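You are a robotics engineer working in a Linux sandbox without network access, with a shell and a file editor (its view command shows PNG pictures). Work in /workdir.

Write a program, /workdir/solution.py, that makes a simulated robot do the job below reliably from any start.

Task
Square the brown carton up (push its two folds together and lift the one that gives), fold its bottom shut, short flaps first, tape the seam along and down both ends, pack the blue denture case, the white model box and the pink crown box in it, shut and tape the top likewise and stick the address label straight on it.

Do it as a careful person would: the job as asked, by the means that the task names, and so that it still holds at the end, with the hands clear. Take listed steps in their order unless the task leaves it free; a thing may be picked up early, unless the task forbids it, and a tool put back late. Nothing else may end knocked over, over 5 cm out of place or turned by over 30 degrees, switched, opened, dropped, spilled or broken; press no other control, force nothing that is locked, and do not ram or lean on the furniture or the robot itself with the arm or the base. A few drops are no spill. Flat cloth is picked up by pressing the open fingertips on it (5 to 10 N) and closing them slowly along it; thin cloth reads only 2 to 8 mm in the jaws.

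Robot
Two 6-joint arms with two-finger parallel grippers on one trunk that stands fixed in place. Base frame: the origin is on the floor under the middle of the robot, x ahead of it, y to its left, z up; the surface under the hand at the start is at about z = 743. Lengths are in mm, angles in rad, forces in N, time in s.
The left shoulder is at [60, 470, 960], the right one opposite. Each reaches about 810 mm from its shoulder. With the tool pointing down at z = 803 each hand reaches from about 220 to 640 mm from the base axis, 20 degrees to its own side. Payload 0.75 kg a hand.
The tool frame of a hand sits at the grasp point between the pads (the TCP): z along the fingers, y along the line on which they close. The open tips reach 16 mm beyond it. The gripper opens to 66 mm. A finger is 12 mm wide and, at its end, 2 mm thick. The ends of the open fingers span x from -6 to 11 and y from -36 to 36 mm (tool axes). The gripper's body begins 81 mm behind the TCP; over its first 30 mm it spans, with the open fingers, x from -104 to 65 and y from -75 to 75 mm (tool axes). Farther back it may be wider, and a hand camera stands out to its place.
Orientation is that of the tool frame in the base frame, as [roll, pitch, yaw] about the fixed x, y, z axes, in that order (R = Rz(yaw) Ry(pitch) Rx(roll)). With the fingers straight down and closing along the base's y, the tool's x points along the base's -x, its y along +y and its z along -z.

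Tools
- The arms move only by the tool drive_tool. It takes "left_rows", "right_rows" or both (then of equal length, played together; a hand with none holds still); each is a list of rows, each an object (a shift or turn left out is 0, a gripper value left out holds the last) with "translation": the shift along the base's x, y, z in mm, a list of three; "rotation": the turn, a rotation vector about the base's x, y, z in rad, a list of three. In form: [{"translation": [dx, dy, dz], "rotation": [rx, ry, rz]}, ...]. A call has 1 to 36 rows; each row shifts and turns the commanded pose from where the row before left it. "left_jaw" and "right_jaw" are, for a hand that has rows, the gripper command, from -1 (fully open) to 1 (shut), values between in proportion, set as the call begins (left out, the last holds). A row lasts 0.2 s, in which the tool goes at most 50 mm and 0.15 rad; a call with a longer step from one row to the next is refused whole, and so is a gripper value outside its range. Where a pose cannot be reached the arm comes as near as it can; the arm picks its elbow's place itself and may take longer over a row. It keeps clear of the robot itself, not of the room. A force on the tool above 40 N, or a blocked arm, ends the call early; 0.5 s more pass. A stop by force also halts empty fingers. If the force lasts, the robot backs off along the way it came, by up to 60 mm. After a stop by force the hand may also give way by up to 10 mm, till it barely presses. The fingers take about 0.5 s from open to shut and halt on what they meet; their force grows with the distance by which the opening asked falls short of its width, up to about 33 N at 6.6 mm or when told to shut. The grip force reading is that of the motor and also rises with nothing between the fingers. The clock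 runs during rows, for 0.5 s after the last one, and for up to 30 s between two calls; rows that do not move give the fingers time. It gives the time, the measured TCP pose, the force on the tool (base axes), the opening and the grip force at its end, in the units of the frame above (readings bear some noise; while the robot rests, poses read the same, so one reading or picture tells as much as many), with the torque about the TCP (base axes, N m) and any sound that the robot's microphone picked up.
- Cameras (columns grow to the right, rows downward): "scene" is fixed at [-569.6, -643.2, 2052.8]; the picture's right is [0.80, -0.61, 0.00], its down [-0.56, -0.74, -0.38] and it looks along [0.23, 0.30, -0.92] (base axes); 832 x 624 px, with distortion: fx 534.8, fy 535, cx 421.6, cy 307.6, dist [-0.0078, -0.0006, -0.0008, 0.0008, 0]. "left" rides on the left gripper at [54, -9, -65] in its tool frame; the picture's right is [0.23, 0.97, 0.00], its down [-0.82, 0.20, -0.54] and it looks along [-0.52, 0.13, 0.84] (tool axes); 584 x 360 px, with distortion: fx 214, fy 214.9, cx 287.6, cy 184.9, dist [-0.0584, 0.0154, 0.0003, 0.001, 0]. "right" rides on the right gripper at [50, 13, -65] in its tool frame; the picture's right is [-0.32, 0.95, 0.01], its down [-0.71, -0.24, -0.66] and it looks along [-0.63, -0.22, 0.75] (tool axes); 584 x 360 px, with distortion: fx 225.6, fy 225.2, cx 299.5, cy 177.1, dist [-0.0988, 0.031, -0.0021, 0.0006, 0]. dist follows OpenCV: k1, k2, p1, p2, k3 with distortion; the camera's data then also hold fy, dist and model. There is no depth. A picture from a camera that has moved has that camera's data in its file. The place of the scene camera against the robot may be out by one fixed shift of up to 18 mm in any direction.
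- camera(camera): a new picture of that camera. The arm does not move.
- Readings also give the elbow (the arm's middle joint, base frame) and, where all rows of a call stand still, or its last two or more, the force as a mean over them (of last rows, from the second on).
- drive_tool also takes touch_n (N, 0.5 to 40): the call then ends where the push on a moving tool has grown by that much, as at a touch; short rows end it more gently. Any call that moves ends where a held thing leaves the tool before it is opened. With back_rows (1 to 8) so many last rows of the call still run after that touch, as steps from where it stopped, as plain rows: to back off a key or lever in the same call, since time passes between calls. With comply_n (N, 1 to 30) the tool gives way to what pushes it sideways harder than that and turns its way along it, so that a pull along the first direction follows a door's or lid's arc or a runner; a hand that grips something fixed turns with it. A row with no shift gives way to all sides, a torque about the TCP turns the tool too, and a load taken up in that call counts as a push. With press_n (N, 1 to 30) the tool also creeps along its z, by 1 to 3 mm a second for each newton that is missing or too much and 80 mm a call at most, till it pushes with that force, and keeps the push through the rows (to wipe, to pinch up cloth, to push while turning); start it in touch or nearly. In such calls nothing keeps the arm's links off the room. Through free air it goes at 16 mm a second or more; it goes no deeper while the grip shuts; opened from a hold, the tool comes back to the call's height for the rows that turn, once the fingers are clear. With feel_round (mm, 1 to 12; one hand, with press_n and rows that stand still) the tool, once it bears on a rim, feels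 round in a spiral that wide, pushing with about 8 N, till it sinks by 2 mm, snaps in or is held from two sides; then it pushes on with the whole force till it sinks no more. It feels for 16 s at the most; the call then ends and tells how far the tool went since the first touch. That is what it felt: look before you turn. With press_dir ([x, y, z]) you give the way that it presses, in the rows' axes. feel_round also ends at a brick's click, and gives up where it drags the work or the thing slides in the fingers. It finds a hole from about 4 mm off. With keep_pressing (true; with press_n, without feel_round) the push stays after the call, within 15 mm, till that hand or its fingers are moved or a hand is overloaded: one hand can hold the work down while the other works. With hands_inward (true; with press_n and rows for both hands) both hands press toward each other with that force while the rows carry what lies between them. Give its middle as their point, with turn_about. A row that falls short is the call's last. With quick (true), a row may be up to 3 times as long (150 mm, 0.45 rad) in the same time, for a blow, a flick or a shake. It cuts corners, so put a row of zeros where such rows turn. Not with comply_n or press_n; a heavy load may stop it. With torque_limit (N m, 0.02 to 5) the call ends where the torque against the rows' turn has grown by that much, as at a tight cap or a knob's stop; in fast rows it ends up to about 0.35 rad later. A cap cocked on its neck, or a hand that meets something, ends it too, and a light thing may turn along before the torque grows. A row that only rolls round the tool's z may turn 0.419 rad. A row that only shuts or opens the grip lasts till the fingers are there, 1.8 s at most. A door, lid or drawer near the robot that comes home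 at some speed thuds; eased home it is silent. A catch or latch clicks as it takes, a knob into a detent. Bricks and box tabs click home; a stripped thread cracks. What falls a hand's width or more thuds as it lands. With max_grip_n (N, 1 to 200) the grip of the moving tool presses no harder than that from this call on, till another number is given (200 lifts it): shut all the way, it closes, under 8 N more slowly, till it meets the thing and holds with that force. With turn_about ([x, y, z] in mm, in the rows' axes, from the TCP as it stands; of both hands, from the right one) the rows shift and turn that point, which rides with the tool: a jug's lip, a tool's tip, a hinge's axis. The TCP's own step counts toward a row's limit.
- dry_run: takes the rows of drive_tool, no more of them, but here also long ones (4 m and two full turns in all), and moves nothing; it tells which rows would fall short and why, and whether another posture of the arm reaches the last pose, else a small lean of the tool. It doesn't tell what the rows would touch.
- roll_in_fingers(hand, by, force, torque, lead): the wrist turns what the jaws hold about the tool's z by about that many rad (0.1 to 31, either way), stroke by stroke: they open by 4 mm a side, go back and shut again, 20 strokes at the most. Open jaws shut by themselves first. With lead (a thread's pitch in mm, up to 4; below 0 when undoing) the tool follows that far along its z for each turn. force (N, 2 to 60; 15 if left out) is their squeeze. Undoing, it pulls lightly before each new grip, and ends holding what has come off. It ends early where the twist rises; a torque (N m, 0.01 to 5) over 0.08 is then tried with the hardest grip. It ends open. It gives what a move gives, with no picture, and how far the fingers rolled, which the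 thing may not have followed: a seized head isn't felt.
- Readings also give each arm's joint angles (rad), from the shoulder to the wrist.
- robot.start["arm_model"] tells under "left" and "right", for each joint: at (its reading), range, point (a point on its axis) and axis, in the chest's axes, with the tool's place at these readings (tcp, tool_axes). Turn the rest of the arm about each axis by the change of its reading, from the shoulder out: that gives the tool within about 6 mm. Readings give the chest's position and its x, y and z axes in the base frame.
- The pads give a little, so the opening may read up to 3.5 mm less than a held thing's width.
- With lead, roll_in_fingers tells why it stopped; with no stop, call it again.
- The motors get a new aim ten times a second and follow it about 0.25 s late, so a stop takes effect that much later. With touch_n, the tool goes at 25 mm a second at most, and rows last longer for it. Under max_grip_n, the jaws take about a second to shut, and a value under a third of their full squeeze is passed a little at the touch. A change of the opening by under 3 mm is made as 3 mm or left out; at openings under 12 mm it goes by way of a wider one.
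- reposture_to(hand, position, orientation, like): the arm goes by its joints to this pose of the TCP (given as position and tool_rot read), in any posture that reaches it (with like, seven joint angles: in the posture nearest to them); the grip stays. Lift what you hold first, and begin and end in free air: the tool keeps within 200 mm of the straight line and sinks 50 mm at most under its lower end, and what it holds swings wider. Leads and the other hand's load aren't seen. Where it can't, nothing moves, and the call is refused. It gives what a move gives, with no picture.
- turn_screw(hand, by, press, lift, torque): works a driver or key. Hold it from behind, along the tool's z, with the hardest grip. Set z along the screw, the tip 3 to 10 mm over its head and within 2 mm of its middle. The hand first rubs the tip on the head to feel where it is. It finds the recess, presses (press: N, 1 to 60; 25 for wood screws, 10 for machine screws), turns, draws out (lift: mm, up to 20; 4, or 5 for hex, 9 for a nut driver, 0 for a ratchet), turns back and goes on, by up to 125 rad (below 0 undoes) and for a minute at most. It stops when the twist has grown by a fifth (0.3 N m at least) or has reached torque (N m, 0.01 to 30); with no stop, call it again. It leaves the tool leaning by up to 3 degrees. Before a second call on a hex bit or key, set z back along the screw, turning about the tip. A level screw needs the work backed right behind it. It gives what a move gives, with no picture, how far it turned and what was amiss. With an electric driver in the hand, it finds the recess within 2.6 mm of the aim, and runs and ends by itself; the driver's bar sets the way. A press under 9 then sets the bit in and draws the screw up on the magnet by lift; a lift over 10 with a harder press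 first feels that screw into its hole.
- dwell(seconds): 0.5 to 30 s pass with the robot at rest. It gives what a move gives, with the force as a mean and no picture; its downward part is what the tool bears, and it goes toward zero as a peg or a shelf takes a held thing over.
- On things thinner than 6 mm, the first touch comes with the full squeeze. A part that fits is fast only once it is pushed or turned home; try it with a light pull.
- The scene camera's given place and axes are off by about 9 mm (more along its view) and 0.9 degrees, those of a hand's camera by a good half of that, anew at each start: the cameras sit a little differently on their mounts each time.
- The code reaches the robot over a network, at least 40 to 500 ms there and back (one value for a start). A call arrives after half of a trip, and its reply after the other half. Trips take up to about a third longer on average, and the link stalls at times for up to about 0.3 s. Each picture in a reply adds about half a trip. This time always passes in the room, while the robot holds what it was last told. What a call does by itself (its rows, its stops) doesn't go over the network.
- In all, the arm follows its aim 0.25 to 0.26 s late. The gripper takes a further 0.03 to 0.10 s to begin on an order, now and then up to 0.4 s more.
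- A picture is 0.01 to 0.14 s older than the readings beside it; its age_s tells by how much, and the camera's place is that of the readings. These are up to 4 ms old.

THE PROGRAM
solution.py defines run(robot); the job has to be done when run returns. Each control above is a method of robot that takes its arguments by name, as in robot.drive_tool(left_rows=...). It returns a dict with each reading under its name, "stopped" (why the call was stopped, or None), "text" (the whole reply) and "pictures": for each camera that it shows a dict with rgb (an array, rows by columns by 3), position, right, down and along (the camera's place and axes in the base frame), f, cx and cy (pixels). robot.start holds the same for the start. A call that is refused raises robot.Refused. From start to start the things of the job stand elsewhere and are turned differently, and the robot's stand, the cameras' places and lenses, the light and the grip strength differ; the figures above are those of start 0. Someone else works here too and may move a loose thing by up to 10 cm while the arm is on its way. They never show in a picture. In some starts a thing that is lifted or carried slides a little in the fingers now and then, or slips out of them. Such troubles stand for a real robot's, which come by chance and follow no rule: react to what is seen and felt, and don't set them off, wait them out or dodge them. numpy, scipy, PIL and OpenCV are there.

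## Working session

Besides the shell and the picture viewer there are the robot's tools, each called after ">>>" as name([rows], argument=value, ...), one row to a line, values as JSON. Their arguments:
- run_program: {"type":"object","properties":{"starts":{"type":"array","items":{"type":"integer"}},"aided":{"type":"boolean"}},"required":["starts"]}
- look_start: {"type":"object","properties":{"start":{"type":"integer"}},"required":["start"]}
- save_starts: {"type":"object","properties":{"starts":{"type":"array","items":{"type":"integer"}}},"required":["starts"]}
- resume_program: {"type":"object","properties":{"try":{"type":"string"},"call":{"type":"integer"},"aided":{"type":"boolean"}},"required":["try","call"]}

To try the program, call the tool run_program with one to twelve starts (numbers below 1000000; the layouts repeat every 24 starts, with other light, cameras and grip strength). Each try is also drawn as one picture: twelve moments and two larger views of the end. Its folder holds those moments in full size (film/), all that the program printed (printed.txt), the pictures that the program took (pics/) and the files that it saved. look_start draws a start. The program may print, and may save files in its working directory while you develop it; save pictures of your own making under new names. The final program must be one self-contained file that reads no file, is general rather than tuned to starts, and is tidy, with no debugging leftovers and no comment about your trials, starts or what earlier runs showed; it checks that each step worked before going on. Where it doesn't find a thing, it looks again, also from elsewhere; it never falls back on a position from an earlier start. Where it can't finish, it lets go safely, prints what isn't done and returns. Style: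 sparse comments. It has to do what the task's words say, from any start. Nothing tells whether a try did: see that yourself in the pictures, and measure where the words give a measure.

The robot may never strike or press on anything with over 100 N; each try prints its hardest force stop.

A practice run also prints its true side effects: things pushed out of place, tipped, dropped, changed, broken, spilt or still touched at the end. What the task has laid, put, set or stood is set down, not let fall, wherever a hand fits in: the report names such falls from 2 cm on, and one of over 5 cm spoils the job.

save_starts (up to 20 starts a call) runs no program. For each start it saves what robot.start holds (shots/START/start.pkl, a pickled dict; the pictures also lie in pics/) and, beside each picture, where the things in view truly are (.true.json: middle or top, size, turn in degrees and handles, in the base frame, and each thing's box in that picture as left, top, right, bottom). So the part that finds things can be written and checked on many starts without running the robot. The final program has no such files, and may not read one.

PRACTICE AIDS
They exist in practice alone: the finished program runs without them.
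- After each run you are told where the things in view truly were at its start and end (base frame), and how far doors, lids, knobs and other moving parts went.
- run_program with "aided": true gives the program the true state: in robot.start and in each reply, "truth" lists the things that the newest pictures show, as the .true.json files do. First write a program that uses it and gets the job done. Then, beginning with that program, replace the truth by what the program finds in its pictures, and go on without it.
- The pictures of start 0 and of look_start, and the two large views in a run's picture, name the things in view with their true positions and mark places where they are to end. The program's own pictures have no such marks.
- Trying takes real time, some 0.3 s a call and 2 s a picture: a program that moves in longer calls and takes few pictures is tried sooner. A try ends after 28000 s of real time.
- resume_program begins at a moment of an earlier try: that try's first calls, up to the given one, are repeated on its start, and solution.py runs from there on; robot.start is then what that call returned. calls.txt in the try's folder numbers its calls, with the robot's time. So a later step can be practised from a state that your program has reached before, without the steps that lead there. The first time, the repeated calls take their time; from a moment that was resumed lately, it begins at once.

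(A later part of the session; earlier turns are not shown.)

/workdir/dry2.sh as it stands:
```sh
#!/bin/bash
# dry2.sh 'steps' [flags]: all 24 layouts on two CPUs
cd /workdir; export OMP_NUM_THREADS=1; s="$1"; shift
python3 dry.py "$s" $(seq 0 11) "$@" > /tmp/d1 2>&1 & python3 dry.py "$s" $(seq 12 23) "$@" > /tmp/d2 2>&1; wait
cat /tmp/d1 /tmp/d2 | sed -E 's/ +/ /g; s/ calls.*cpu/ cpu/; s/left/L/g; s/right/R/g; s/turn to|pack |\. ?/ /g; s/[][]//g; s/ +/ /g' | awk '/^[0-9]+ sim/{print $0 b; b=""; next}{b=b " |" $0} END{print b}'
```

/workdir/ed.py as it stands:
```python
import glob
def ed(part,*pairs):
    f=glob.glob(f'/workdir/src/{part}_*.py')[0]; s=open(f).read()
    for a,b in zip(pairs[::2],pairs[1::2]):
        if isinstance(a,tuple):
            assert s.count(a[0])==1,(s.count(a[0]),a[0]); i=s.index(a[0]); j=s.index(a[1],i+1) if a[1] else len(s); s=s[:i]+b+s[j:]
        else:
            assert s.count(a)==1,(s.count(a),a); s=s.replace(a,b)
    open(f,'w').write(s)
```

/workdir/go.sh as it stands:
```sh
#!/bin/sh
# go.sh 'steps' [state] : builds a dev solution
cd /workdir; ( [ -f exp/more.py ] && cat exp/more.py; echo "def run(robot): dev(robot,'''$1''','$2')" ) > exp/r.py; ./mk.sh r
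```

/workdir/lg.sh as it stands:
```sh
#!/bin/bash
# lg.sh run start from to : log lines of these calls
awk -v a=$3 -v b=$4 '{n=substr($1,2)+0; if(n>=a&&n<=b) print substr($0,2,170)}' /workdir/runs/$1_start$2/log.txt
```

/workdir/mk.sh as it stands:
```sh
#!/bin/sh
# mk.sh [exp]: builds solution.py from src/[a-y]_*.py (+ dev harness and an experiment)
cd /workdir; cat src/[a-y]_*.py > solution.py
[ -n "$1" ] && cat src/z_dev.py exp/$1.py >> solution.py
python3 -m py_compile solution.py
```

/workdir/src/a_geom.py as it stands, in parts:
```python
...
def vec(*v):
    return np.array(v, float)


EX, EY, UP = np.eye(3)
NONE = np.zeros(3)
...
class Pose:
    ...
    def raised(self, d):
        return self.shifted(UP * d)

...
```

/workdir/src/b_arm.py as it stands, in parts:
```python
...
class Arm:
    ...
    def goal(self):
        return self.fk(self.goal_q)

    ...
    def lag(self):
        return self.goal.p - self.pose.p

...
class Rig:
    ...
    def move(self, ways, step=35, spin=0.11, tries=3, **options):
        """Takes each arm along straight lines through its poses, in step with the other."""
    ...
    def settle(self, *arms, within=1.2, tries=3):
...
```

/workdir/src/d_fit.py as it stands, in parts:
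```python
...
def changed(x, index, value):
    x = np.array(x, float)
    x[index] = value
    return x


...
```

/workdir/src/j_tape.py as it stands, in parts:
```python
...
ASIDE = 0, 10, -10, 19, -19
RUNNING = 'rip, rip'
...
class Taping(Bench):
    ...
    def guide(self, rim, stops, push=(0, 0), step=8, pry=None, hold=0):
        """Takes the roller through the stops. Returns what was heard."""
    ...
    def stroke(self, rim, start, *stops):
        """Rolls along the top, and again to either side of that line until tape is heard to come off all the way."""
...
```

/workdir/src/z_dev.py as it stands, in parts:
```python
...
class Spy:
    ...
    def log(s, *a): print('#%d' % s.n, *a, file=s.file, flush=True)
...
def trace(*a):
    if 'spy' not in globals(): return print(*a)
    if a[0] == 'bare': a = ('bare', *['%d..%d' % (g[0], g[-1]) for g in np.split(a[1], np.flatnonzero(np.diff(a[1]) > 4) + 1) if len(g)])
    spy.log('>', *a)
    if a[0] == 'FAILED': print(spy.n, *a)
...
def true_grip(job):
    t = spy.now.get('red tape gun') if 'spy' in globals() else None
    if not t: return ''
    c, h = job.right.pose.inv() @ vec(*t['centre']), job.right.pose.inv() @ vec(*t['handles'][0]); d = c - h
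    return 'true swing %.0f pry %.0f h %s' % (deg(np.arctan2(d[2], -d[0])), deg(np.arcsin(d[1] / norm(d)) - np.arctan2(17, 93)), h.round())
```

View /workdir/v/a.png

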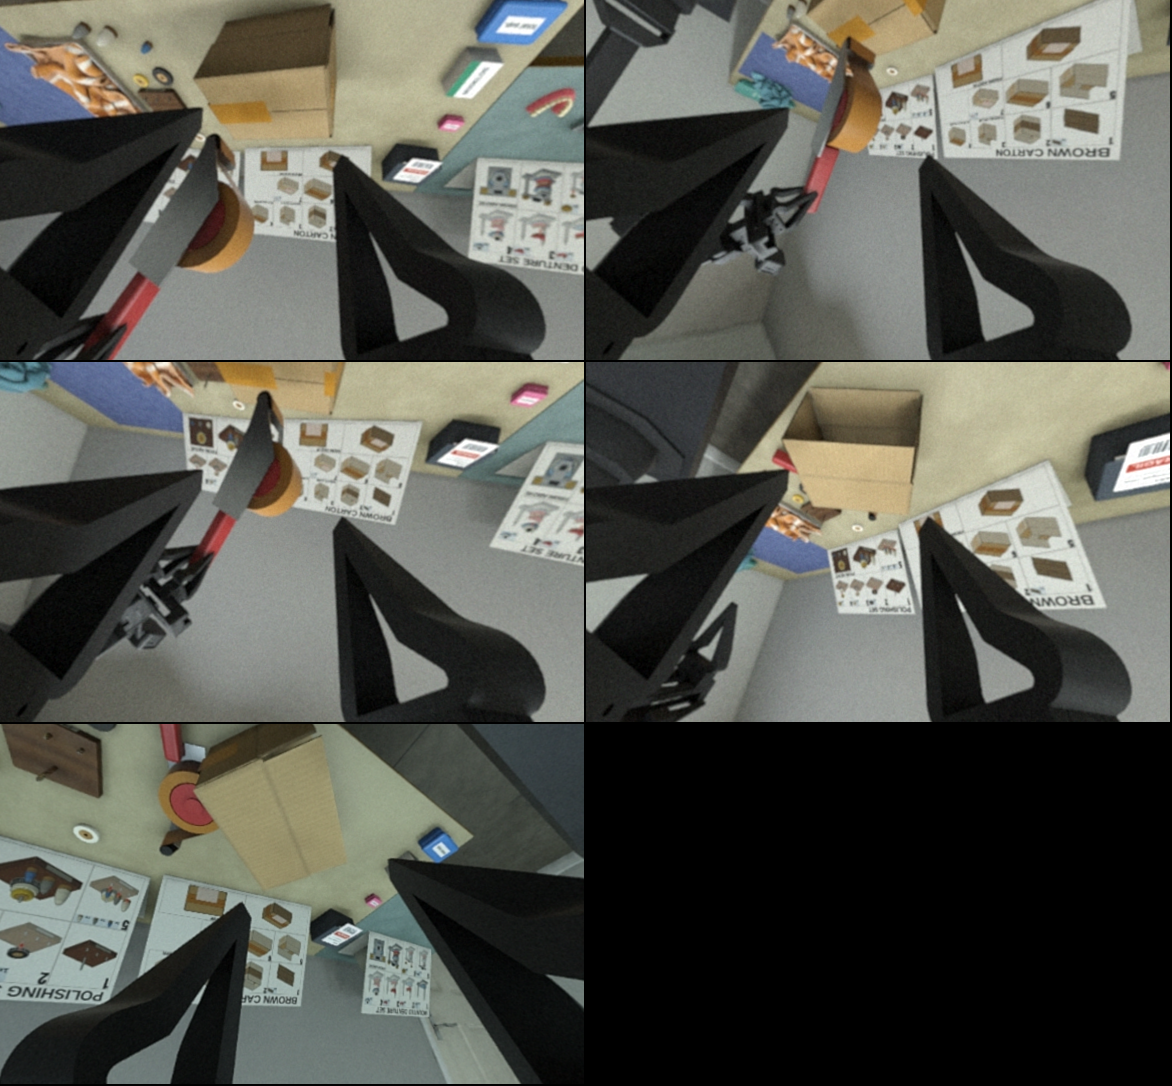

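```bash
cd /workdir; ./lg.sh 083 46 457 465 | cut -c1-100; ./lg.sh 083 46 560 566 | cut -c1-100; grep -h "guide.*R tip -[0-9]*,.*push 0,-\?0,-\(9\|10\|12\) " runs/08[23]_*/log.txt | awk '{split($7,a,","); print a[1], a[3]}' | sort -n | uniq -c | awk '{printf "(%s,%s)x%s ",$2,$3,$1}'; echo; grep -h "guide.*push 0,-\?0,-7 " runs/08[23]_*/log.txt | awk '{split($7,a,","); print a[3]}' | sort -n | uniq -c | awk '{printf "%sx%s ",$2,$1}'; sed -n '/def stroke/,/def hold_flaps/p' src/j_tape.py
```

```text
457    heard: rip
457 guide:1822 R tip -128,-0,198 lag -0,-3,-4 push 5,-0,0 F 11,-6,-10 w23
457 > stick (-114, -43, -5) 1 0
458    heard: rip, rip
458 guide:1822 R tip -92,-2,227 lag 1,-2,0 push 5,-0,0 F -19,7,0 w24
458 > up heard: rip, rip
459 guide:1822 R tip -64,-5,256 lag 3,2,3 push 0,0,0 F -11,5,1 w22
460 tape_left:1897 R tip -61,-3,259 lag -0,-0,1 push 0,0,0 F -2,1,-8 w22
461 guide:1822 R tip -59,-4,252 lag -1,0,-5 push 0,0,-9 F -5,2,13 w22
462    heard: snap, rip
462 guide:1822 R tip 85,-7,252 lag 2,3,-4 push 1,0,-9 F -4,1,7 w22
463    heard: snap
463 guide:1822 R tip 266,-6,290 lag 1,2,1 push 0,0,0 F -1,-0,-9 w22
464 let_go:1864 L tip -36,-86,85 lag -1,-2,-0 push 0,0,0 F 10,1,-1 w14
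465 guide:1822 R tip 107,-4,314 lag 0,-0,4 push 0,0,0 F 6,-3,-11 w22
560    heard: rip, rip
560 guide:1822 R tip -94,-5,223 lag 2,-2,2 push 5,-0,0 F -19,5,-0 w24
560 > up heard: rip, rip
561 guide:1822 R tip -65,-8,253 lag 2,1,4 push 0,0,0 F -11,5,1 w22
562 tape_left:1897 R tip -62,-7,255 lag -1,0,2 push 0,0,0 F -2,2,-8 w22
563 guide:1822 R tip -60,-7,251 lag -1,0,-6 push 0,0,-9 F -4,0,13 w22
564    heard: snap, rip
564 guide:1822 R tip 85,-8,251 lag 0,1,-6 push 1,0,-9 F -6,2,8 w22
565    heard: snap
565 guide:1822 R tip 265,-9,286 lag -0,2,2 push 0,0,0 F -1,0,-7 w22
566 let_go:1864 L tip -37,-85,84 lag -0,-2,1 push 0,0,0 F 9,1,-1 w15
(-4,-14)x1 (-4,-6)x1 (-3,-12)x1 (-3,-5)x1 (-3,-7)x2 (-3,-8)x1 (-2,-4)x1 (-2,-5)x1 (-2,-6)x1 (-2,-7)x2 (-2,-8)x1 (-1,-14)x1 (-1,-4)x1 (-1,-5)x1 (-1,-6)x3 (-1,-7)x2 (-1,-8)x4 (-0,-3)x1 (-0,-5)x1 (-0,-6)x3 (-0,-7)x4 (-0,-8)x3 (0,-12)x1 (0,-3)x1 (0,-4)x3 (0,-5)x4 (0,-6)x8 (0,-7)x1 (1,-2)x1 (1,-3)x1 (1,-4)x4 (1,-6)x7 (1,-7)x3 (1,-8)x2 (1,2)x1 (2,-3)x3 (2,-4)x1 (2,-5)x5 (2,-6)x4 (2,-7)x1 (3,2)x1 (3,3)x1 (3,4)x2 (3,5)x1 (4,4)x3 (4,5)x1 (5,4)x1 (6,3)x1 (6,7)x1 (8,17)x1 (9,13)x1 
0x3 1x15 2x21 3x10     def stroke(self, rim, start, *stops):
        """Rolls along the top, and again to either side of that line until tape is heard to come off all the way."""
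        for y, force in zip(ASIDE, (8, 9, 10, 12, 12)):
            line = rim @ Pose(EY * y)
            self.guide(line, [changed(start, 1, 26)], step=14)
            self.settle(self.right, within=2)
            if 'rip' in self.guide(line, [start], (0, -force), 6, hold=4):
                if self.guide(line, stops, (1, -force - 1), 6).endswith(RUNNING):
                    return line
            trace('stroke again')
            self.move({self.right: self.right.goal.raised(25)}, 10, pushes={self.right: NONE})

    def climb(self, rim):
        """Rolls up the left end in the same way, and lifts the roller over the edge. Returns the line that it kept to."""
        for y in ASIDE:
            line = rim @ Pose(EY * y)
            self.guide(line, [(-132, -43, -6)], pry=min(self.held.x[4], 1))
            self.settle(self.right, within=2)
            if 'rip' in self.guide(line, [(-114, -43, -5)], (5, 0), 6, 9.5, 4):
                line = line @ Pose(EY * DRIFT * 1.6)
                if self.guide(line, [(-114, -5, -14)], (5, 0), 5, 11, 1).endswith(RUNNING):
                    break
            trace('climb again')
        else:
            line = rim
        self.guide(line, [(-124, 0, -16), (-114, 24, -16)], step=12, pry=1)
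        return line

    def hold_flaps(self):
```

```bash
cd /workdir && for f in runs/08[23]_*/log.txt; do grep "guide" $f | grep -A1 "R tip -[0-9]*,.* lag -\?[0-9]*,-\?[0-9]*,[1-9][0-9]* push 0,-\?0,-\(9\|10\|12\) " | sed "s|^|${f:5:11} |" | grep -v " --$" | awk '{printf "%s %s %s lag %s %s%s", $1,$2,$6,$8,$NF, (NR%2)?" -> ":"\n"}'; done; grep -h "guide.*push 1,-\?0,-\(9\|10\|12\) " runs/08[23]_*/log.txt | awk '{print $NF}' | sort | uniq -c
```

```text
082_start29 #390 -65,-1,243 lag 4,2,5 w22 -> 082_start29 #391 86,2,248 lag -1,-1,-1 w23
082_start30 #418 -63,-7,251 lag 1,2,2 w22 -> 082_start30 #419 87,-7,252 lag -2,3,1 w23
082_start33 #935 -64,-7,243 lag 3,4,2 w22 -> 082_start33 #936 85,-6,246 lag 0,3,-1 w23
082_start36 #401 -65,-2,244 lag 4,2,4 w22 -> 082_start36 #402 85,0,249 lag 0,0,-2 w22
082_start40 #377 -65,-3,243 lag 3,1,4 w22 -> 082_start40 #378 84,-3,246 lag 1,1,1 w24
083_start33 #402 -66,-5,241 lag 5,2,4 w22 -> 083_start33 #403 85,-4,246 lag -0,1,-1 w23
083_start46 #671 -70,-11,231 lag 9,5,13 w22 -> 083_start46 #672 84,-7,247 lag 1,2,-3 w25
083_start46 #677 -65,-5,241 lag 4,6,4 w22 -> 083_start46 #678 84,0,246 lag 0,1,-2 w26
083_start50 #388 -63,-3,245 lag 3,2,5 w22 -> 083_start50 #389 90,-2,251 lag -4,1,-0 w22
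083_start50 #951 -66,-8,237 lag 3,3,4 w22 -> 083_start50 #952 86,-5,244 lag -3,-0,-2 w22
083_start56 #393 -67,-3,240 lag 6,3,7 w22 -> 083_start56 #394 87,-1,248 lag -1,1,-1 w23
083_start56 #893 -66,-9,239 lag 4,4,4 w22 -> 083_start56 #894 86,-3,243 lag -2,-1,0 w22
083_start63 #1062 -67,-8,244 lag 6,4,3 w22 -> 083_start63 #1063 87,-5,248 lag -1,2,-1 w23
083_start65 #374 -59,-5,252 lag 3,2,3 w22 -> 083_start65 #375 90,-3,256 lag -1,0,-0 w23
083_start69 #435 -68,-5,235 lag 8,3,17 w22 -> 083_start69 #436 86,-2,255 lag -0,1,-3 w22
    130 w22
     17 w23
      2 w24
      1 w25
      1 w26
```

```bash
cd /workdir && python3 - <<'E'
from ed import ed
ed('j',("    def stroke(self","    def climb"),'''    def stroke(self, rim, start, *stops):
        """Rolls along the top, and again to either side until tape is heard to come off all the way. Returns that line."""
        right, taken = self.right, None
        for y, force in zip(ASIDE, (8, 9, 10, 12, 12)):
            line = rim @ Pose(EY * y)
            self.guide(line, [changed(start, 1, 26)], step=14)
            self.settle(right, within=2)
            heard = self.guide(line, [start], (0, -force), 6, hold=4)
            if right.lag[2] > 8 and start[0] < 0:  # the roller has gone over the edge
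                rim = rim @ Pose(8 * EX)
            elif 'rip' in heard:
                taken = line
                if self.guide(line, stops, (1, -force - 1), 6).endswith(RUNNING):
                    break
            trace('stroke again')
            self.move({right: right.goal.raised(25)}, 10, pushes={right: NONE})
        return taken

''',"(-90, 12, -16), (56, 12, -16))","(-83, 12, -16), (56, 12, -16))")
ed('z',"""            spy.log('> roller',""","""            e = np.cross(n, UP); cx, hx = (vec(*g['centre']) - mid) @ e, (vec(*g['handles'][0]) - mid) @ e
            a = np.arctan2(cx - hx, g['handles'][0][2] - g['centre'][2]) + np.arctan2(17, 93)
            heard_ = 'x %.0f z %.0f ' % (cx + 143 * np.sin(a) + 53 * np.cos(a), g['centre'][2] - w['centre'][2] - 45.5 - 143 * np.cos(a) + 53 * np.sin(a))
            spy.log('> roller',""","true_grip(s)[5:], heard[7:])","true_grip(s)[5:14], heard_, heard[7:])")
E
sed -n '/def tape_right/,/def bare_spots/p' src/j_tape.py; export OMP_NUM_THREADS=1; ./dry2.sh "$(cut -d' ' -f2- ALL) finish" 2>&1 | tail -30 | cut -c1-160
```

```text
    def tape_right(self):
        """Tapes from the middle of the seam over the right end and down."""
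        rim = self.carton.rim
        beside = lambda x, z: [(x, z, max(self.floor + 58 - rim.p[2] - z, 0) / 4.1 - 82)]  # keeps the hand above low things
        self.hold_flaps()
        if line := self.stroke(rim, (22, 12, -30), (50, 12, -18), (114, 12, -18)):
            self.guide(line, [(132, 16, -35), (132, 6, -82)], step=14, pry=-3)
            line = line @ Pose(-EY * DRIFT)
            for z in (-24, -42, -60):
                self.guide(line, beside(128, z))
                self.settle(self.right, within=2)
                self.guide(line, beside(114, z), (-5, 0), 6, -6, 3)
                trace('wall', z, round(self.right.lag @ rim.R[:, 0]), self.heard)
                if self.right.lag @ rim.R[:, 0] < 3 or z == -60:
                    break
                self.guide(line, beside(128, z), pry=-3)
            self.guide(line, beside(114, max(z - 34, -76, self.floor + 38 - rim.p[2])), (-6, 0), 4, hold=1)
            self.guide(rim, [(150, -45, -76), (225, -35, -68), (215, 70, -30)], step=14)
        self.let_go()

    def tape_left(self):
        """Tapes up the left end and along the seam."""
        rim = self.carton.rim
        self.hold_edge()
        self.guide(rim, [(-100, 50, -28), (-138, 20, -25), (-138, -10, -15)], step=25)
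        self.stroke(self.climb(rim @ Pose(EY * DRIFT)), (-83, 12, -16), (56, 12, -16))
        self.guide(rim, [(60, 60, -30), (180, 70, -30)], step=20)
        self.let_go()

    def bare_spots(self):
0 sim 1145s cpu 10 7 | 380 -160 -87 3 |slant 17 fr 17 | 360 -180 -82 16 | 380 -200 -82 9 | slide 380 -120 -83 0 26 |slant 20 fr 24 | label 35 90 22
1 sim 1136s cpu 8 0 | 360 -120 -83 8 |slant 14 fr 15 | 360 -160 -88 12 | 380 -200 -82 10 | slide 380 -120 -83 2 23 |slant 20 fr 24 | label 35 90 24
2 sim 1198s cpu 10 2 | 400 -120 -83 9 |slant 24 fr 24 | 380 -100 -76 12 | 380 -200 -82 10 | slide 400 -120 -83 -101 25 |slant 24 fr 24 | label 35 90 38
3 sim 1220s cpu 17 8 | 380 -120 -83 10 |slant 24 fr 24 | 380 -120 -94 2 | 360 -140 -94 7 | slide 380 -120 -83 -6 19 |slant 24 fr 24 | label 35 90 31
4 sim 1139s cpu 11 2 | 420 -140 -83 10 |slant 20 fr 24 | 420 -140 -82 8 | 420 -160 -82 10 |slant 20 fr 24 | label 35 90 31
5 sim 1217s cpu 19 3 | 440 -140 -83 4 |slant 22 fr 22 | 440 -120 -82 9 | 440 -240 -82 1 | slide 440 -140 -83 -227 14 |slant 22 fr 22 | label 35 -90 10
6 sim 1270s cpu 15 5 | 360 -140 -83 10 |slant 17 fr 17 | slide 340 -140 -94 -6 36 | 360 -160 -88 12 | 400 -240 -82 10 | R room 0 02 jump 0 11 wrist 1 25 49 58 2
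7 sim 1120s cpu 30 3 | 360 -140 -87 6 |slant 17 fr 17 | 400 -160 -76 7 | 380 -160 -82 6 |slant 17 fr 17 | label 35 90 31
8 sim 1084s cpu 20 4 | 380 -120 -83 12 |slant 20 fr 24 | 400 -80 -70 1 | CL R room 3 at 16  | 400 0 -94 5 | slide 380 -120 -87 -369 16 |slant 24 fr 24 | label 3
9 sim 1216s cpu 11 4 | 400 -140 -83 14 |slant 20 fr 24 | 380 -120 -88 13 | 360 -180 -94 10 |slant 20 fr 24 | label 35 90 29
10 sim 1096s cpu 10 5 | 400 -120 -83 9 |slant 20 fr 24 | 400 -100 -82 10 | 400 0 -82 10 | slide 420 -80 -79 -114 11 |slant 20 fr 22 | label 35 90 28
11 sim 1094s cpu 14 7 | 320 -140 -87 11 |slant 20 fr 24 | 340 -200 -88 7 | 400 -240 -82 10 | slide 380 -160 -87 -125 22 |slant 17 fr 17 | label 28 -90 10
12 sim 1193s cpu 19 5 | 380 -160 -83 12 |slant 17 fr 17 | 360 -220 -82 6 | 380 -220 -70 8 | slide 360 -160 -91 -267 9 |slant 24 fr 24 | label 42 -90 4
13 sim 1170s cpu 9 6 | 380 -120 -83 9 |slant 20 fr 24 | 380 -120 -82 8 | 320 -140 -82 9 | slide 380 -120 -83 -4 23 |slant 20 fr 24 | label 35 90 40
14 sim 1194s cpu 14 5 | 400 -120 -83 8 |slant 24 fr 24 | 360 -140 -82 9 | 360 -140 -82 10 | slide 380 -100 -87 -6 20 |slant 24 fr 24 | label 35 90 40
15 sim 1092s cpu 8 9 | 380 -100 -79 10 |slant 20 fr 24 | 360 -60 -88 10 | 400 20 -82 10 | slide 380 -100 -83 -122 24 |slant 24 fr 24 | label 35 90 40
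16 sim 1153s cpu 18 7 | 380 -120 -83 9 |slant 24 fr 24 | 380 -180 -88 1 | 380 -220 -82 9 | slide 380 -100 -87 -117 21 |slant 24 fr 24 | label 35 90 37
17 sim 1206s cpu 14 6 | 380 -140 -83 14 |slant 15 fr 15 | 380 -140 -88 9 | 340 -200 -94 8 |slant 20 fr 23 | label 35 90 14
18 sim 1210s cpu 12 8 | 380 -120 -83 9 |slant 24 fr 24 | 360 -140 -82 9 | 340 -140 -82 10 | slide 380 -120 -83 -4 23 |slant 24 fr 24 | label 35 90 40
19 sim 1188s cpu 11 4 | 400 -140 -83 14 |slant 20 fr 24 | 380 -120 -76 12 | 400 -220 -82 10 | slide 400 -120 -83 -118 25 |slant 20 fr 24 | label 35 90 14
20 sim 1136s cpu 11 0 | 380 -160 -83 13 |slant 17 fr 17 | 380 -180 -82 9 | 380 -200 -82 10 | slide 380 -120 -83 2 22 |slant 20 fr 24 | label 35 90 39
21 sim 1084s cpu 9 5 | 400 -120 -79 12 |slant 20 fr 24 | 380 -40 -94 8 | 380 0 -94 9 | slide 400 -100 -83 -373 19 |slant 20 fr 22 | label 35 90 12
22 sim 1176s cpu 26 4 | 380 -100 -79 8 |slant 24 fr 24 | 360 -40 -94 4 | 340 -80 -94 -1 | CL R room 32 at 0 ('tape ', -1, '14/17') | slide 380 -100 -87 -101 14 
23 sim 1196s cpu 11 9 | 400 -140 -83 14 |slant 20 fr 24 | 400 -120 -82 9 | 400 -220 -82 10 | slide 400 -120 -87 -120 26 |slant 20 fr 24 | label 35 90 37
```

```bash
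cd /workdir && ./go.sh "$(cat ALL) finish" && python3 -m py_compile solution.py
```

```text
(no output)
```

>>> run_program(starts=[33,46,47,61,63,65,70,72,74,75,77,80], aided=true)

```text
start 33: the program ran to its end; ended at 2144 s after 1125 calls; force stops 0; side effects: none; picture: runs/089_start33/film.png
truly, at the start (base frame, mm): brown carton middle [402.0, -114.0, 751.0], turned -24.0 degrees; blue denture case middle [553.0, 39.0, 770.0], turned -166.0 degrees; brown carton inside top [386.0, -150.0, 823.0], turned -24.0 degrees; white model box middle [387.0, 162.0, 773.0], turned 4.0 degrees; pink crown box middle [563.0, 177.0, 762.0], turned 41.0 degrees; address label middle [669.0, 135.0, 825.0], turned -97.0 degrees; brown carton left bottom flap middle [343.0, -173.0, 758.0], turned to 0.0 degrees (shut 90.0, open 0.0); brown carton left top flap middle [406.0, -31.0, 758.0], turned to 0.0 degrees (shut 90.0, open 0.0); brown carton left wall middle [374.0, -102.0, 758.0], turned to 2.0 degrees (shut 90.0, open 0.0); brown carton front bottom flap middle [369.0, -189.0, 751.0], turned to 0.0 degrees (shut 90.0, open 0.0); brown carton front top flap middle [435.0, -40.0, 751.0], turned to 0.0 degrees (shut 90.0, open 0.0); new pink lower denture middle [565.0, 329.0, 759.0], turned -122.0 degrees; brown carton back bottom flap middle [496.0, -246.0, 760.0], turned to 0.0 degrees (shut 90.0, open 0.0); brown carton back wall middle [529.0, -171.0, 760.0], turned to 178.0 degrees (shut 90.0, open 0.0); brass thumb nut middle [599.0, 418.0, 863.0], turned -157.0 degrees; brown carton back top flap middle [563.0, -97.0, 760.0], turned to 0.0 degrees (shut 90.0, open 0.0)
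truly, at the end (base frame, mm): brown carton middle [469.0, -131.0, 797.0], turned -93.0 degrees; address label middle [421.0, -129.0, 845.0], turned 176.0 degrees; white felt cone middle [230.0, -523.0, 775.0], turned 98.0 degrees; blue felt cone middle [304.0, -529.0, 767.0], turned 99.0 degrees; grey felt cone middle [254.0, -582.0, 771.0], turned 80.0 degrees; black brush wheel middle [367.0, -532.0, 756.0], turned 89.0 degrees; yellow mop wheel middle [322.0, -584.0, 756.0], turned 80.0 degrees; brass thumb nut middle [599.0, 418.0, 863.0], turned -157.0 degrees; red tape gun middle [492.0, -384.0, 779.0], turned 26.0 degrees; brown carton right top flap middle [393.0, -193.0, 839.0], turned to 90.0 degrees (shut 90.0, open 0.0); brown carton right wall middle [391.0, -229.0, 797.0], turned to 89.3 degrees (shut 90.0, open 0.0); orange towel middle [352.0, -730.0, 771.0], its own corners [[264.0, -680.0, 787.0], [229.0, -752.0, 798.0], [459.0, -829.0, 811.0], [497.0, -649.0, 791.0]], 38% lying open; white felt wheel middle [531.0, -516.0, 756.0], turned 93.0 degrees; blue upper cast middle [623.0, 486.0, 841.0], turned -157.0 degrees; articulator top plate middle [631.0, 466.0, 859.0], turned -157.0 degrees; steel tray middle [353.0, -731.0, 760.0], turned -100.0 degrees
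truly, parts that move: brown carton left bottom flap turns from 90 (shut) to 0 (open) degrees: 0 at the start, 0 to 103.6 on the way, 89.7 at the end; brown carton left top flap turns from 90 (shut) to 0 (open) degrees: 0 at the start, 0 to 106.3 on the way, 90 at the end; brown carton left wall turns from 90 (shut) to 0 (open) degrees: 2 at the start, 2 to 135 on the way, 89.3 at the end; brown carton front bottom flap turns from 90 (shut) to 0 (open) degrees: 0 at the start, 0 to 90.3 on the way, 90 at the end; brown carton front top flap turns from 90 (shut) to 0 (open) degrees: 0 at the start, -0.7 to 90.4 on the way, 90.3 at the end; brown carton back bottom flap turns from 90 (shut) to 0 (open) degrees: 0 at the start, 0 to 90.3 on the way, 90 at the end; brown carton back wall turns from 90 (shut) to 0 (open) degrees: 178 at the start, 45 to 178 on the way, 90.7 at the end; brown carton back top flap turns from 90 (shut) to 0 (open) degrees: 0 at the start, -2.2 to 90.4 on the way, 90.3 at the end

start 46: the program ran to its end; ended at 2126 s after 1108 calls; force stops 0; side effects: none; picture: runs/089_start46/film.png
truly, at the start (base frame, mm): brown carton middle [425.0, 26.0, 732.0], turned -72.0 degrees; blue denture case middle [333.0, 254.0, 749.0], turned -98.0 degrees; brown carton inside top [387.0, 14.0, 804.0], turned -72.0 degrees; white model box middle [421.0, 238.0, 752.0], turned 172.0 degrees; pink crown box middle [562.0, 271.0, 742.0], turned 80.0 degrees; address label middle [691.0, 229.0, 805.0], turned -100.0 degrees; brown carton left bottom flap middle [342.0, 31.0, 738.0], turned to 0.0 degrees (shut 90.0, open 0.0); brown carton front bottom flap middle [347.0, 1.0, 732.0], turned to 0.0 degrees (shut 90.0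, open 0.0); brown carton back bottom flap middle [391.0, -132.0, 741.0], turned to 0.0 degrees (shut 90.0, open 0.0); brown carton left wall middle [415.0, 55.0, 738.0], turned to 2.0 degrees (shut 90.0, open 0.0); brown carton back wall middle [468.0, -107.0, 741.0], turned to 178.0 degrees (shut 90.0, open 0.0); brown carton left top flap middle [489.0, 79.0, 738.0], turned to 0.0 degrees (shut 90.0, open 0.0); brown carton front top flap middle [502.0, 51.0, 732.0], turned to 0.0 degrees (shut 90.0, open 0.0); brass thumb nut middle [565.0, 537.0, 856.0], turned -107.0 degrees; new pink lower denture middle [504.0, 436.0, 741.0], turned -91.0 degrees; brown carton back top flap middle [545.0, -82.0, 741.0], turned to 0.0 degrees (shut 90.0, open 0.0)
truly, at the end (base frame, mm): brown carton middle [450.0, -46.0, 777.0], turned -80.0 degrees; address label middle [403.0, -56.0, 825.0], turned -170.0 degrees; white felt cone middle [310.0, -473.0, 754.0], turned 83.0 degrees; grey felt cone middle [297.0, -525.0, 750.0], turned 135.0 degrees; blue felt cone middle [341.0, -405.0, 746.0], turned 101.0 degrees; brass thumb nut middle [565.0, 537.0, 856.0], turned -107.0 degrees; yellow mop wheel middle [423.0, -495.0, 736.0], turned 62.0 degrees; blue upper cast middle [524.0, 606.0, 832.0], turned -107.0 degrees; black brush wheel middle [415.0, -424.0, 736.0], turned 88.0 degrees; articulator top plate middle [546.0, 599.0, 851.0], turned -107.0 degrees; pink upper denture middle [518.0, 607.0, 804.0], turned -107.0 degrees; cracked brown lower denture middle [518.0, 607.0, 783.0], turned -107.0 degrees; orange towel middle [435.0, -654.0, 752.0], its own corners [[363.0, -613.0, 754.0], [308.0, -687.0, 775.0], [537.0, -741.0, 771.0], [579.0, -569.0, 776.0]], 37%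 lying open; new pink lower denture middle [504.0, 436.0, 741.0], turned -91.0 degrees; steel tray middle [439.0, -652.0, 741.0], turned -92.0 degrees; red tape gun middle [437.0, -294.0, 759.0], turned 16.0 degrees
truly, parts that move: brown carton left bottom flap turns from 90 (shut) to 0 (open) degrees: 0 at the start, 0 to 120.2 on the way, 89.7 at the end; brown carton front bottom flap turns from 90 (shut) to 0 (open) degrees: 0 at the start, -0.6 to 90.3 on the way, 90 at the end; brown carton back bottom flap turns from 90 (shut) to 0 (open) degrees: 0 at the start, 0 to 90.3 on the way, 90 at the end; brown carton left wall turns from 90 (shut) to 0 (open) degrees: 2 at the start, 2 to 135 on the way, 89 at the end; brown carton back wall turns from 90 (shut) to 0 (open) degrees: 178 at the start, 45 to 178 on the way, 91 at the end; brown carton left top flap turns from 90 (shut) to 0 (open) degrees: 0 at the start, 0 to 106.3 on the way, 90 at the end; brown carton front top flap turns from 90 (shut) to 0 (open) degrees: 0 at the start, -1.2 to 90.3 on the way, 90.3 at the end; brown carton back top flap turns from 90 (shut) to 0 (open) degrees: 0 at the start, -1.8 to 90.3 on the way, 90.3 at the end

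start 47: the program ran to its end; ended at 2003 s after 1025 calls; force stops 0; side effects: none; picture: runs/089_start47/film.png
truly, at the start (base frame, mm): brown carton middle [443.0, -69.0, 736.0], turned -93.0 degrees; blue denture case middle [424.0, 167.0, 755.0], turned 91.0 degrees; brown carton inside top [403.0, -67.0, 808.0], turned -93.0 degrees; white model box middle [335.0, 161.0, 757.0], turned -89.0 degrees; pink crown box middle [551.0, 152.0, 747.0], turned -74.0 degrees; address label middle [633.0, 154.0, 810.0], turned -87.0 degrees; new pink lower denture middle [464.0, 368.0, 744.0], turned -130.0 degrees; brown carton left bottom flap middle [367.0, -34.0, 743.0], turned to 0.0 degrees (shut 90.0, open 0.0); brown carton front bottom flap middle [362.0, -64.0, 736.0], turned to 0.0 degrees (shut 90.0, open 0.0); brown carton left wall middle [445.0, -39.0, 743.0], turned to 2.0 degrees (shut 90.0, open 0.0); brown carton back bottom flap middle [354.0, -204.0, 745.0], turned to 0.0 degrees (shut 90.0, open 0.0); brass thumb nut middle [536.0, 462.0, 849.0], turned -86.0 degrees; label feeder middle [659.0, 155.0, 772.0], turned -87.0 degrees; brown carton left top flap middle [522.0, -43.0, 743.0], turned to 0.0 degrees (shut 90.0, open 0.0); brown carton back wall middle [435.0, -209.0, 745.0], turned to 178.0 degrees (shut 90.0, open 0.0); blue upper cast middle [479.0, 507.0, 827.0], turned -86.0 degrees
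truly, at the end (base frame, mm): brown carton middle [466.0, -124.0, 782.0], turned -93.0 degrees; address label middle [419.0, -124.0, 830.0], turned 178.0 degrees; blue upper cast middle [479.0, 507.0, 827.0], turned -86.0 degrees; articulator top plate middle [500.0, 509.0, 845.0], turned -86.0 degrees; pink upper denture middle [473.0, 507.0, 801.0], turned -86.0 degrees; brass thumb nut middle [536.0, 462.0, 849.0], turned -86.0 degrees; brass thumb nut middle [529.0, 560.0, 849.0], turned -86.0 degrees; cracked brown lower denture middle [473.0, 507.0, 783.0], turned -86.0 degrees; blue felt cone middle [405.0, -466.0, 750.0], turned 149.0 degrees; white felt cone middle [435.0, -533.0, 758.0], turned 151.0 degrees; articulator frame middle [490.0, 508.0, 794.0], turned -86.0 degrees; new pink lower denture middle [464.0, 368.0, 744.0], turned -130.0 degrees; black brush wheel middle [494.0, -514.0, 740.0], turned 110.0 degrees; grey felt cone middle [481.0, -614.0, 754.0], turned 77.0 degrees; brown carton right top flap middle [391.0, -188.0, 824.0], turned to 90.0 degrees (shut 90.0, open 0.0); brown carton right wall middle [390.0, -224.0, 782.0], turned to 89.0 degrees (shut 90.0, open 0.0)
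truly, parts that move: brown carton left bottom flap turns from 90 (shut) to 0 (open) degrees: 0 at the start, 0 to 104.9 on the way, 89.7 at the end; brown carton front bottom flap turns from 90 (shut) to 0 (open) degrees: 0 at the start, 0 to 90.3 on the way, 90 at the end; brown carton left wall turns from 90 (shut) to 0 (open) degrees: 2 at the start, 2 to 135 on the way, 89 at the end; brown carton back bottom flap turns from 90 (shut) to 0 (open) degrees: 0 at the start, 0 to 90.4 on the way, 90 at the end; brown carton left top flap turns from 90 (shut) to 0 (open) degrees: 0 at the start, 0 to 101.5 on the way, 90 at the end; brown carton back wall turns from 90 (shut) to 0 (open) degrees: 178 at the start, 45 to 178 on the way, 91 at the end; brown carton front top flap turns from 90 (shut) to 0 (open) degrees: 0 at the start, -1.3 to 90.4 on the way, 90.3 at the end; brown carton back top flap turns from 90 (shut) to 0 (open) degrees: 0 at the start, -1.5 to 90.3 on the way, 90.3 at the end

start 61: the program ran to its end; ended at 2195 s after 1073 calls; force stops 0; side effects: none; picture: runs/089_start61/film.png
truly, at the start (base frame, mm): brown carton middle [396.0, -99.0, 744.0], turned -95.0 degrees; blue denture case middle [324.0, 156.0, 762.0], turned -49.0 degrees; brown carton inside top [356.0, -96.0, 816.0], turned -95.0 degrees; white model box middle [588.0, -5.0, 764.0], turned 161.0 degrees; pink crown box middle [394.0, 100.0, 754.0], turned 79.0 degrees; address label middle [599.0, 110.0, 818.0], turned -95.0 degrees; brown carton front bottom flap middle [315.0, -93.0, 744.0], turned to 0.0 degrees (shut 90.0, open 0.0); brown carton back bottom flap middle [303.0, -232.0, 753.0], turned to 0.0 degrees (shut 90.0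, open 0.0); brown carton left bottom flap middle [321.0, -63.0, 751.0], turned to 0.0 degrees (shut 90.0, open 0.0); brown carton back wall middle [385.0, -239.0, 753.0], turned to 178.0 degrees (shut 90.0, open 0.0); brown carton left wall middle [398.0, -69.0, 751.0], turned to 2.0 degrees (shut 90.0, open 0.0); brown carton left top flap middle [476.0, -76.0, 751.0], turned to 0.0 degrees (shut 90.0, open 0.0); brown carton front top flap middle [477.0, -106.0, 744.0], turned to 0.0 degrees (shut 90.0, open 0.0); brown carton back top flap middle [466.0, -245.0, 753.0], turned to 0.0 degrees (shut 90.0, open 0.0); new pink lower denture middle [464.0, 309.0, 753.0], turned -82.0 degrees; label feeder middle [625.0, 108.0, 780.0], turned -95.0 degrees
truly, at the end (base frame, mm): brown carton middle [475.0, -110.0, 790.0], turned -91.0 degrees; address label middle [428.0, -114.0, 837.0], turned 179.0 degrees; blue felt cone middle [257.0, -499.0, 758.0], turned 60.0 degrees; blue upper cast middle [510.0, 475.0, 840.0], turned -89.0 degrees; red tape gun middle [399.0, -448.0, 771.0], turned -21.0 degrees; black brush wheel middle [328.0, -527.0, 748.0], turned 72.0 degrees; pink upper denture middle [505.0, 475.0, 813.0], turned -88.0 degrees; white felt cone middle [292.0, -601.0, 766.0], turned 142.0 degrees; articulator top plate middle [533.0, 475.0, 858.0], turned -88.0 degrees; brass thumb nut middle [565.0, 528.0, 863.0], turned -88.0 degrees; cracked brown lower denture middle [505.0, 475.0, 793.0], turned -88.0 degrees; grey felt cone middle [244.0, -613.0, 762.0], turned 97.0 degrees; brass thumb nut middle [568.0, 425.0, 863.0], turned -88.0 degrees; yellow mop wheel middle [343.0, -619.0, 748.0], turned 97.0 degrees; articulator frame middle [522.0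, 475.0, 805.0], turned -88.0 degrees; brown carton right top flap middle [402.0, -177.0, 832.0], turned to 90.0 degrees (shut 90.0, open 0.0)
truly, parts that move: brown carton front bottom flap turns from 90 (shut) to 0 (open) degrees: 0 at the start, 0 to 90.3 on the way, 90 at the end; brown carton back bottom flap turns from 90 (shut) to 0 (open) degrees: 0 at the start, 0 to 90.3 on the way, 90 at the end; brown carton left bottom flap turns from 90 (shut) to 0 (open) degrees: 0 at the start, 0 to 105.1 on the way, 89.7 at the end; brown carton back wall turns from 90 (shut) to 0 (open) degrees: 178 at the start, 45 to 178 on the way, 90.9 at the end; brown carton left wall turns from 90 (shut) to 0 (open) degrees: 2 at the start, 2 to 135 on the way, 89.1 at the end; brown carton left top flap turns from 90 (shut) to 0 (open) degrees: 0 at the start, 0 to 102.3 on the way, 90 at the end; brown carton front top flap turns from 90 (shut) to 0 (open) degrees: 0 at the start, -0.5 to 90.3 on the way, 90.3 at the end; brown carton back top flap turns from 90 (shut) to 0 (open) degrees: 0 at the start, -1.4 to 90.3 on the way, 90.3 at the end

start 63: the program ran to its end; ended at 1922 s after 895 calls; force stops 0; side effects: none; picture: runs/089_start63/film.png
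truly, at the start (base frame, mm): brown carton middle [373.0, 12.0, 732.0], turned -69.0 degrees; blue denture case middle [344.0, 216.0, 749.0], turned -64.0 degrees; brown carton inside top [336.0, -3.0, 804.0], turned -69.0 degrees; white model box middle [245.0, 269.0, 753.0], turned 13.0 degrees; pink crown box middle [466.0, 278.0, 743.0], turned -89.0 degrees; address label middle [588.0, 300.0, 805.0], turned -80.0 degrees; brown carton left bottom flap middle [290.0, 12.0, 738.0], turned to 0.0 degrees (shut 90.0, open 0.0); brown carton front bottom flap middle [297.0, -18.0, 732.0], turned to 0.0 degrees (shut 90.0, open 0.0); brown carton left wall middle [362.0, 40.0, 738.0], turned to 2.0 degrees (shut 90.0, open 0.0); brown carton back bottom flap middle [347.0, -148.0, 741.0], turned to 0.0 degrees (shut 90.0, open 0.0); new pink lower denture middle [378.0, 449.0, 740.0], turned -129.0 degrees; brown carton left top flap middle [434.0, 68.0, 738.0], turned to 0.0 degrees (shut 90.0, open 0.0); brown carton front top flap middle [448.0, 41.0, 732.0], turned to 0.0 degrees (shut 90.0, open 0.0); brown carton back wall middle [423.0, -119.0, 741.0], turned to 178.0 degrees (shut 90.0, open 0.0); brass thumb nut middle [425.0, 576.0, 843.0], turned -84.0 degrees; brown carton right bottom flap middle [362.0, -175.0, 734.0], turned to -0.0 degrees (shut 90.0, open 0.0)
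truly, at the end (base frame, mm): brown carton middle [449.0, -148.0, 778.0], turned -92.0 degrees; address label middle [400.0, -147.0, 825.0], turned 177.0 degrees; brass thumb nut middle [425.0, 576.0, 843.0], turned -84.0 degrees; articulator top plate middle [388.0, 621.0, 839.0], turned -84.0 degrees; blue upper cast middle [367.0, 619.0, 821.0], turned -84.0 degrees; pink upper denture middle [362.0, 618.0, 796.0], turned -84.0 degrees; white felt cone middle [371.0, -464.0, 755.0], turned 141.0 degrees; cracked brown lower denture middle [362.0, 618.0, 778.0], turned -84.0 degrees; new pink lower denture middle [378.0, 449.0, 740.0], turned -129.0 degrees; grey felt cone middle [404.0, -566.0, 751.0], turned 118.0 degrees; blue felt cone middle [429.0, -423.0, 747.0], turned 143.0 degrees; articulator frame middle [378.0, 620.0, 789.0], turned -84.0 degrees; brown carton right top flap middle [374.0, -212.0, 819.0], turned to 90.0 degrees (shut 90.0, open 0.0); brown carton right wall middle [373.0, -247.0, 778.0], turned to 89.5 degrees (shut 90.0, open 0.0); black brush wheel middle [486.0, -414.0, 736.0], turned 98.0 degrees; yellow mop wheel middle [524.0, -492.0, 736.0], turned 98.0 degrees
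truly, parts that move: brown carton left bottom flap turns from 90 (shut) to 0 (open) degrees: 0 at the start, 0 to 113 on the way, 89.7 at the end; brown carton front bottom flap turns from 90 (shut) to 0 (open) degrees: 0 at the start, -0.8 to 90.3 on the way, 90 at the end; brown carton left wall turns from 90 (shut) to 0 (open) degrees: 2 at the start, 2 to 135 on the way, 89.5 at the end; brown carton back bottom flap turns from 90 (shut) to 0 (open) degrees: 0 at the start, 0 to 90.3 on the way, 90 at the end; brown carton left top flap turns from 90 (shut) to 0 (open) degrees: 0 at the start, 0 to 104.3 on the way, 90 at the end; brown carton front top flap turns from 90 (shut) to 0 (open) degrees: 0 at the start, -0.6 to 90.4 on the way, 90.3 at the end; brown carton back wall turns from 90 (shut) to 0 (open) degrees: 178 at the start, 45 to 178 on the way, 90.5 at the end; brown carton right bottom flap turns from 90 (shut) to 0 (open) degrees: -0 at the start, -0 to 91.6 on the way, 89.7 at the end

start 65: the program ran to its end; ended at 2015 s after 1031 calls; force stops 0; side effects: none; picture: runs/089_start65/film.png
truly, at the start (base frame, mm): blue denture case middle [456.0, 142.0, 754.0], turned 13.0 degrees; brown carton inside top [417.0, -129.0, 807.0], turned -96.0 degrees; white model box middle [323.0, 106.0, 757.0], turned 2.0 degrees; pink crown box middle [459.0, 41.0, 746.0], turned -126.0 degrees; address label middle [571.0, 59.0, 809.0], turned -74.0 degrees; brown carton left bottom flap middle [382.0, -95.0, 742.0], turned to 0.0 degrees (shut 90.0, open 0.0); brown carton front bottom flap middle [375.0, -124.0, 736.0], turned to 0.0 degrees (shut 90.0, open 0.0); brown carton back bottom flap middle [360.0, -263.0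, 744.0], turned to 0.0 degrees (shut 90.0, open 0.0); brown carton left wall middle [459.0, -103.0, 742.0], turned to 2.0 degrees (shut 90.0, open 0.0); brown carton right bottom flap middle [361.0, -294.0, 738.0], turned to -0.0 degrees (shut 90.0, open 0.0); brown carton back wall middle [441.0, -272.0, 744.0], turned to 178.0 degrees (shut 90.0, open 0.0); new pink lower denture middle [471.0, 300.0, 743.0], turned -137.0 degrees; brown carton left top flap middle [536.0, -111.0, 742.0], turned to 0.0 degrees (shut 90.0, open 0.0); brown carton front top flap middle [537.0, -141.0, 736.0], turned to 0.0 degrees (shut 90.0, open 0.0); label feeder middle [596.0, 66.0, 771.0], turned -74.0 degrees; brown carton back top flap middle [522.0, -281.0, 744.0], turned to 0.0 degrees (shut 90.0, open 0.0)
truly, at the end (base frame, mm): brown carton middle [460.0, -125.0, 781.0], turned -89.0 degrees; address label middle [409.0, -128.0, 829.0], turned -180.0 degrees; brass thumb nut middle [507.0, 527.0, 849.0], turned -46.0 degrees; blue upper cast middle [502.0, 454.0, 827.0], turned -46.0 degrees; blue felt cone middle [322.0, -563.0, 751.0], turned 78.0 degrees; articulator top plate middle [518.0, 469.0, 845.0], turned -46.0 degrees; white felt cone middle [280.0, -608.0, 758.0], turned 126.0 degrees; black brush wheel middle [388.0, -531.0, 740.0], turned 125.0 degrees; pink upper denture middle [498.0, 450.0, 801.0], turned -46.0 degrees; cracked brown lower denture middle [498.0, 450.0, 783.0], turned -46.0 degrees; brass thumb nut middle [576.0, 456.0, 849.0], turned -46.0 degrees; grey felt cone middle [291.0, -665.0, 754.0], turned 53.0 degrees; red tape gun middle [483.0, -436.0, 763.0], turned -36.0 degrees; yellow mop wheel middle [403.0, -657.0, 740.0], turned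 85.0 degrees; articulator frame middle [510.0, 462.0, 794.0], turned -46.0 degrees; brown carton right top flap middle [389.0, -193.0, 823.0], turned to 90.0 degrees (shut 90.0, open 0.0)
truly, parts that move: brown carton left bottom flap turns from 90 (shut) to 0 (open) degrees: 0 at the start, 0 to 109.2 on the way, 89.7 at the end; brown carton front bottom flap turns from 90 (shut) to 0 (open) degrees: 0 at the start, 0 to 90.3 on the way, 90 at the end; brown carton back bottom flap turns from 90 (shut) to 0 (open) degrees: 0 at the start, 0 to 90.3 on the way, 90 at the end; brown carton left wall turns from 90 (shut) to 0 (open) degrees: 2 at the start, 2 to 135 on the way, 89.4 at the end; brown carton right bottom flap turns from 90 (shut) to 0 (open) degrees: -0 at the start, -1.3 to 103.6 on the way, 89.7 at the end; brown carton back wall turns from 90 (shut) to 0 (open) degrees: 178 at the start, 45 to 178 on the way, 90.6 at the end; brown carton left top flap turns from 90 (shut) to 0 (open) degrees: 0 at the start, 0 to 101.9 on the way, 90 at the end; brown carton front top flap turns from 90 (shut) to 0 (open) degrees: 0 at the start, -0.3 to 90.3 on the way, 90.3 at the end

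start 70: the program ran to its end; ended at 1862 s after 964 calls; force stops 0; side effects: none; picture: runs/089_start70/film.png
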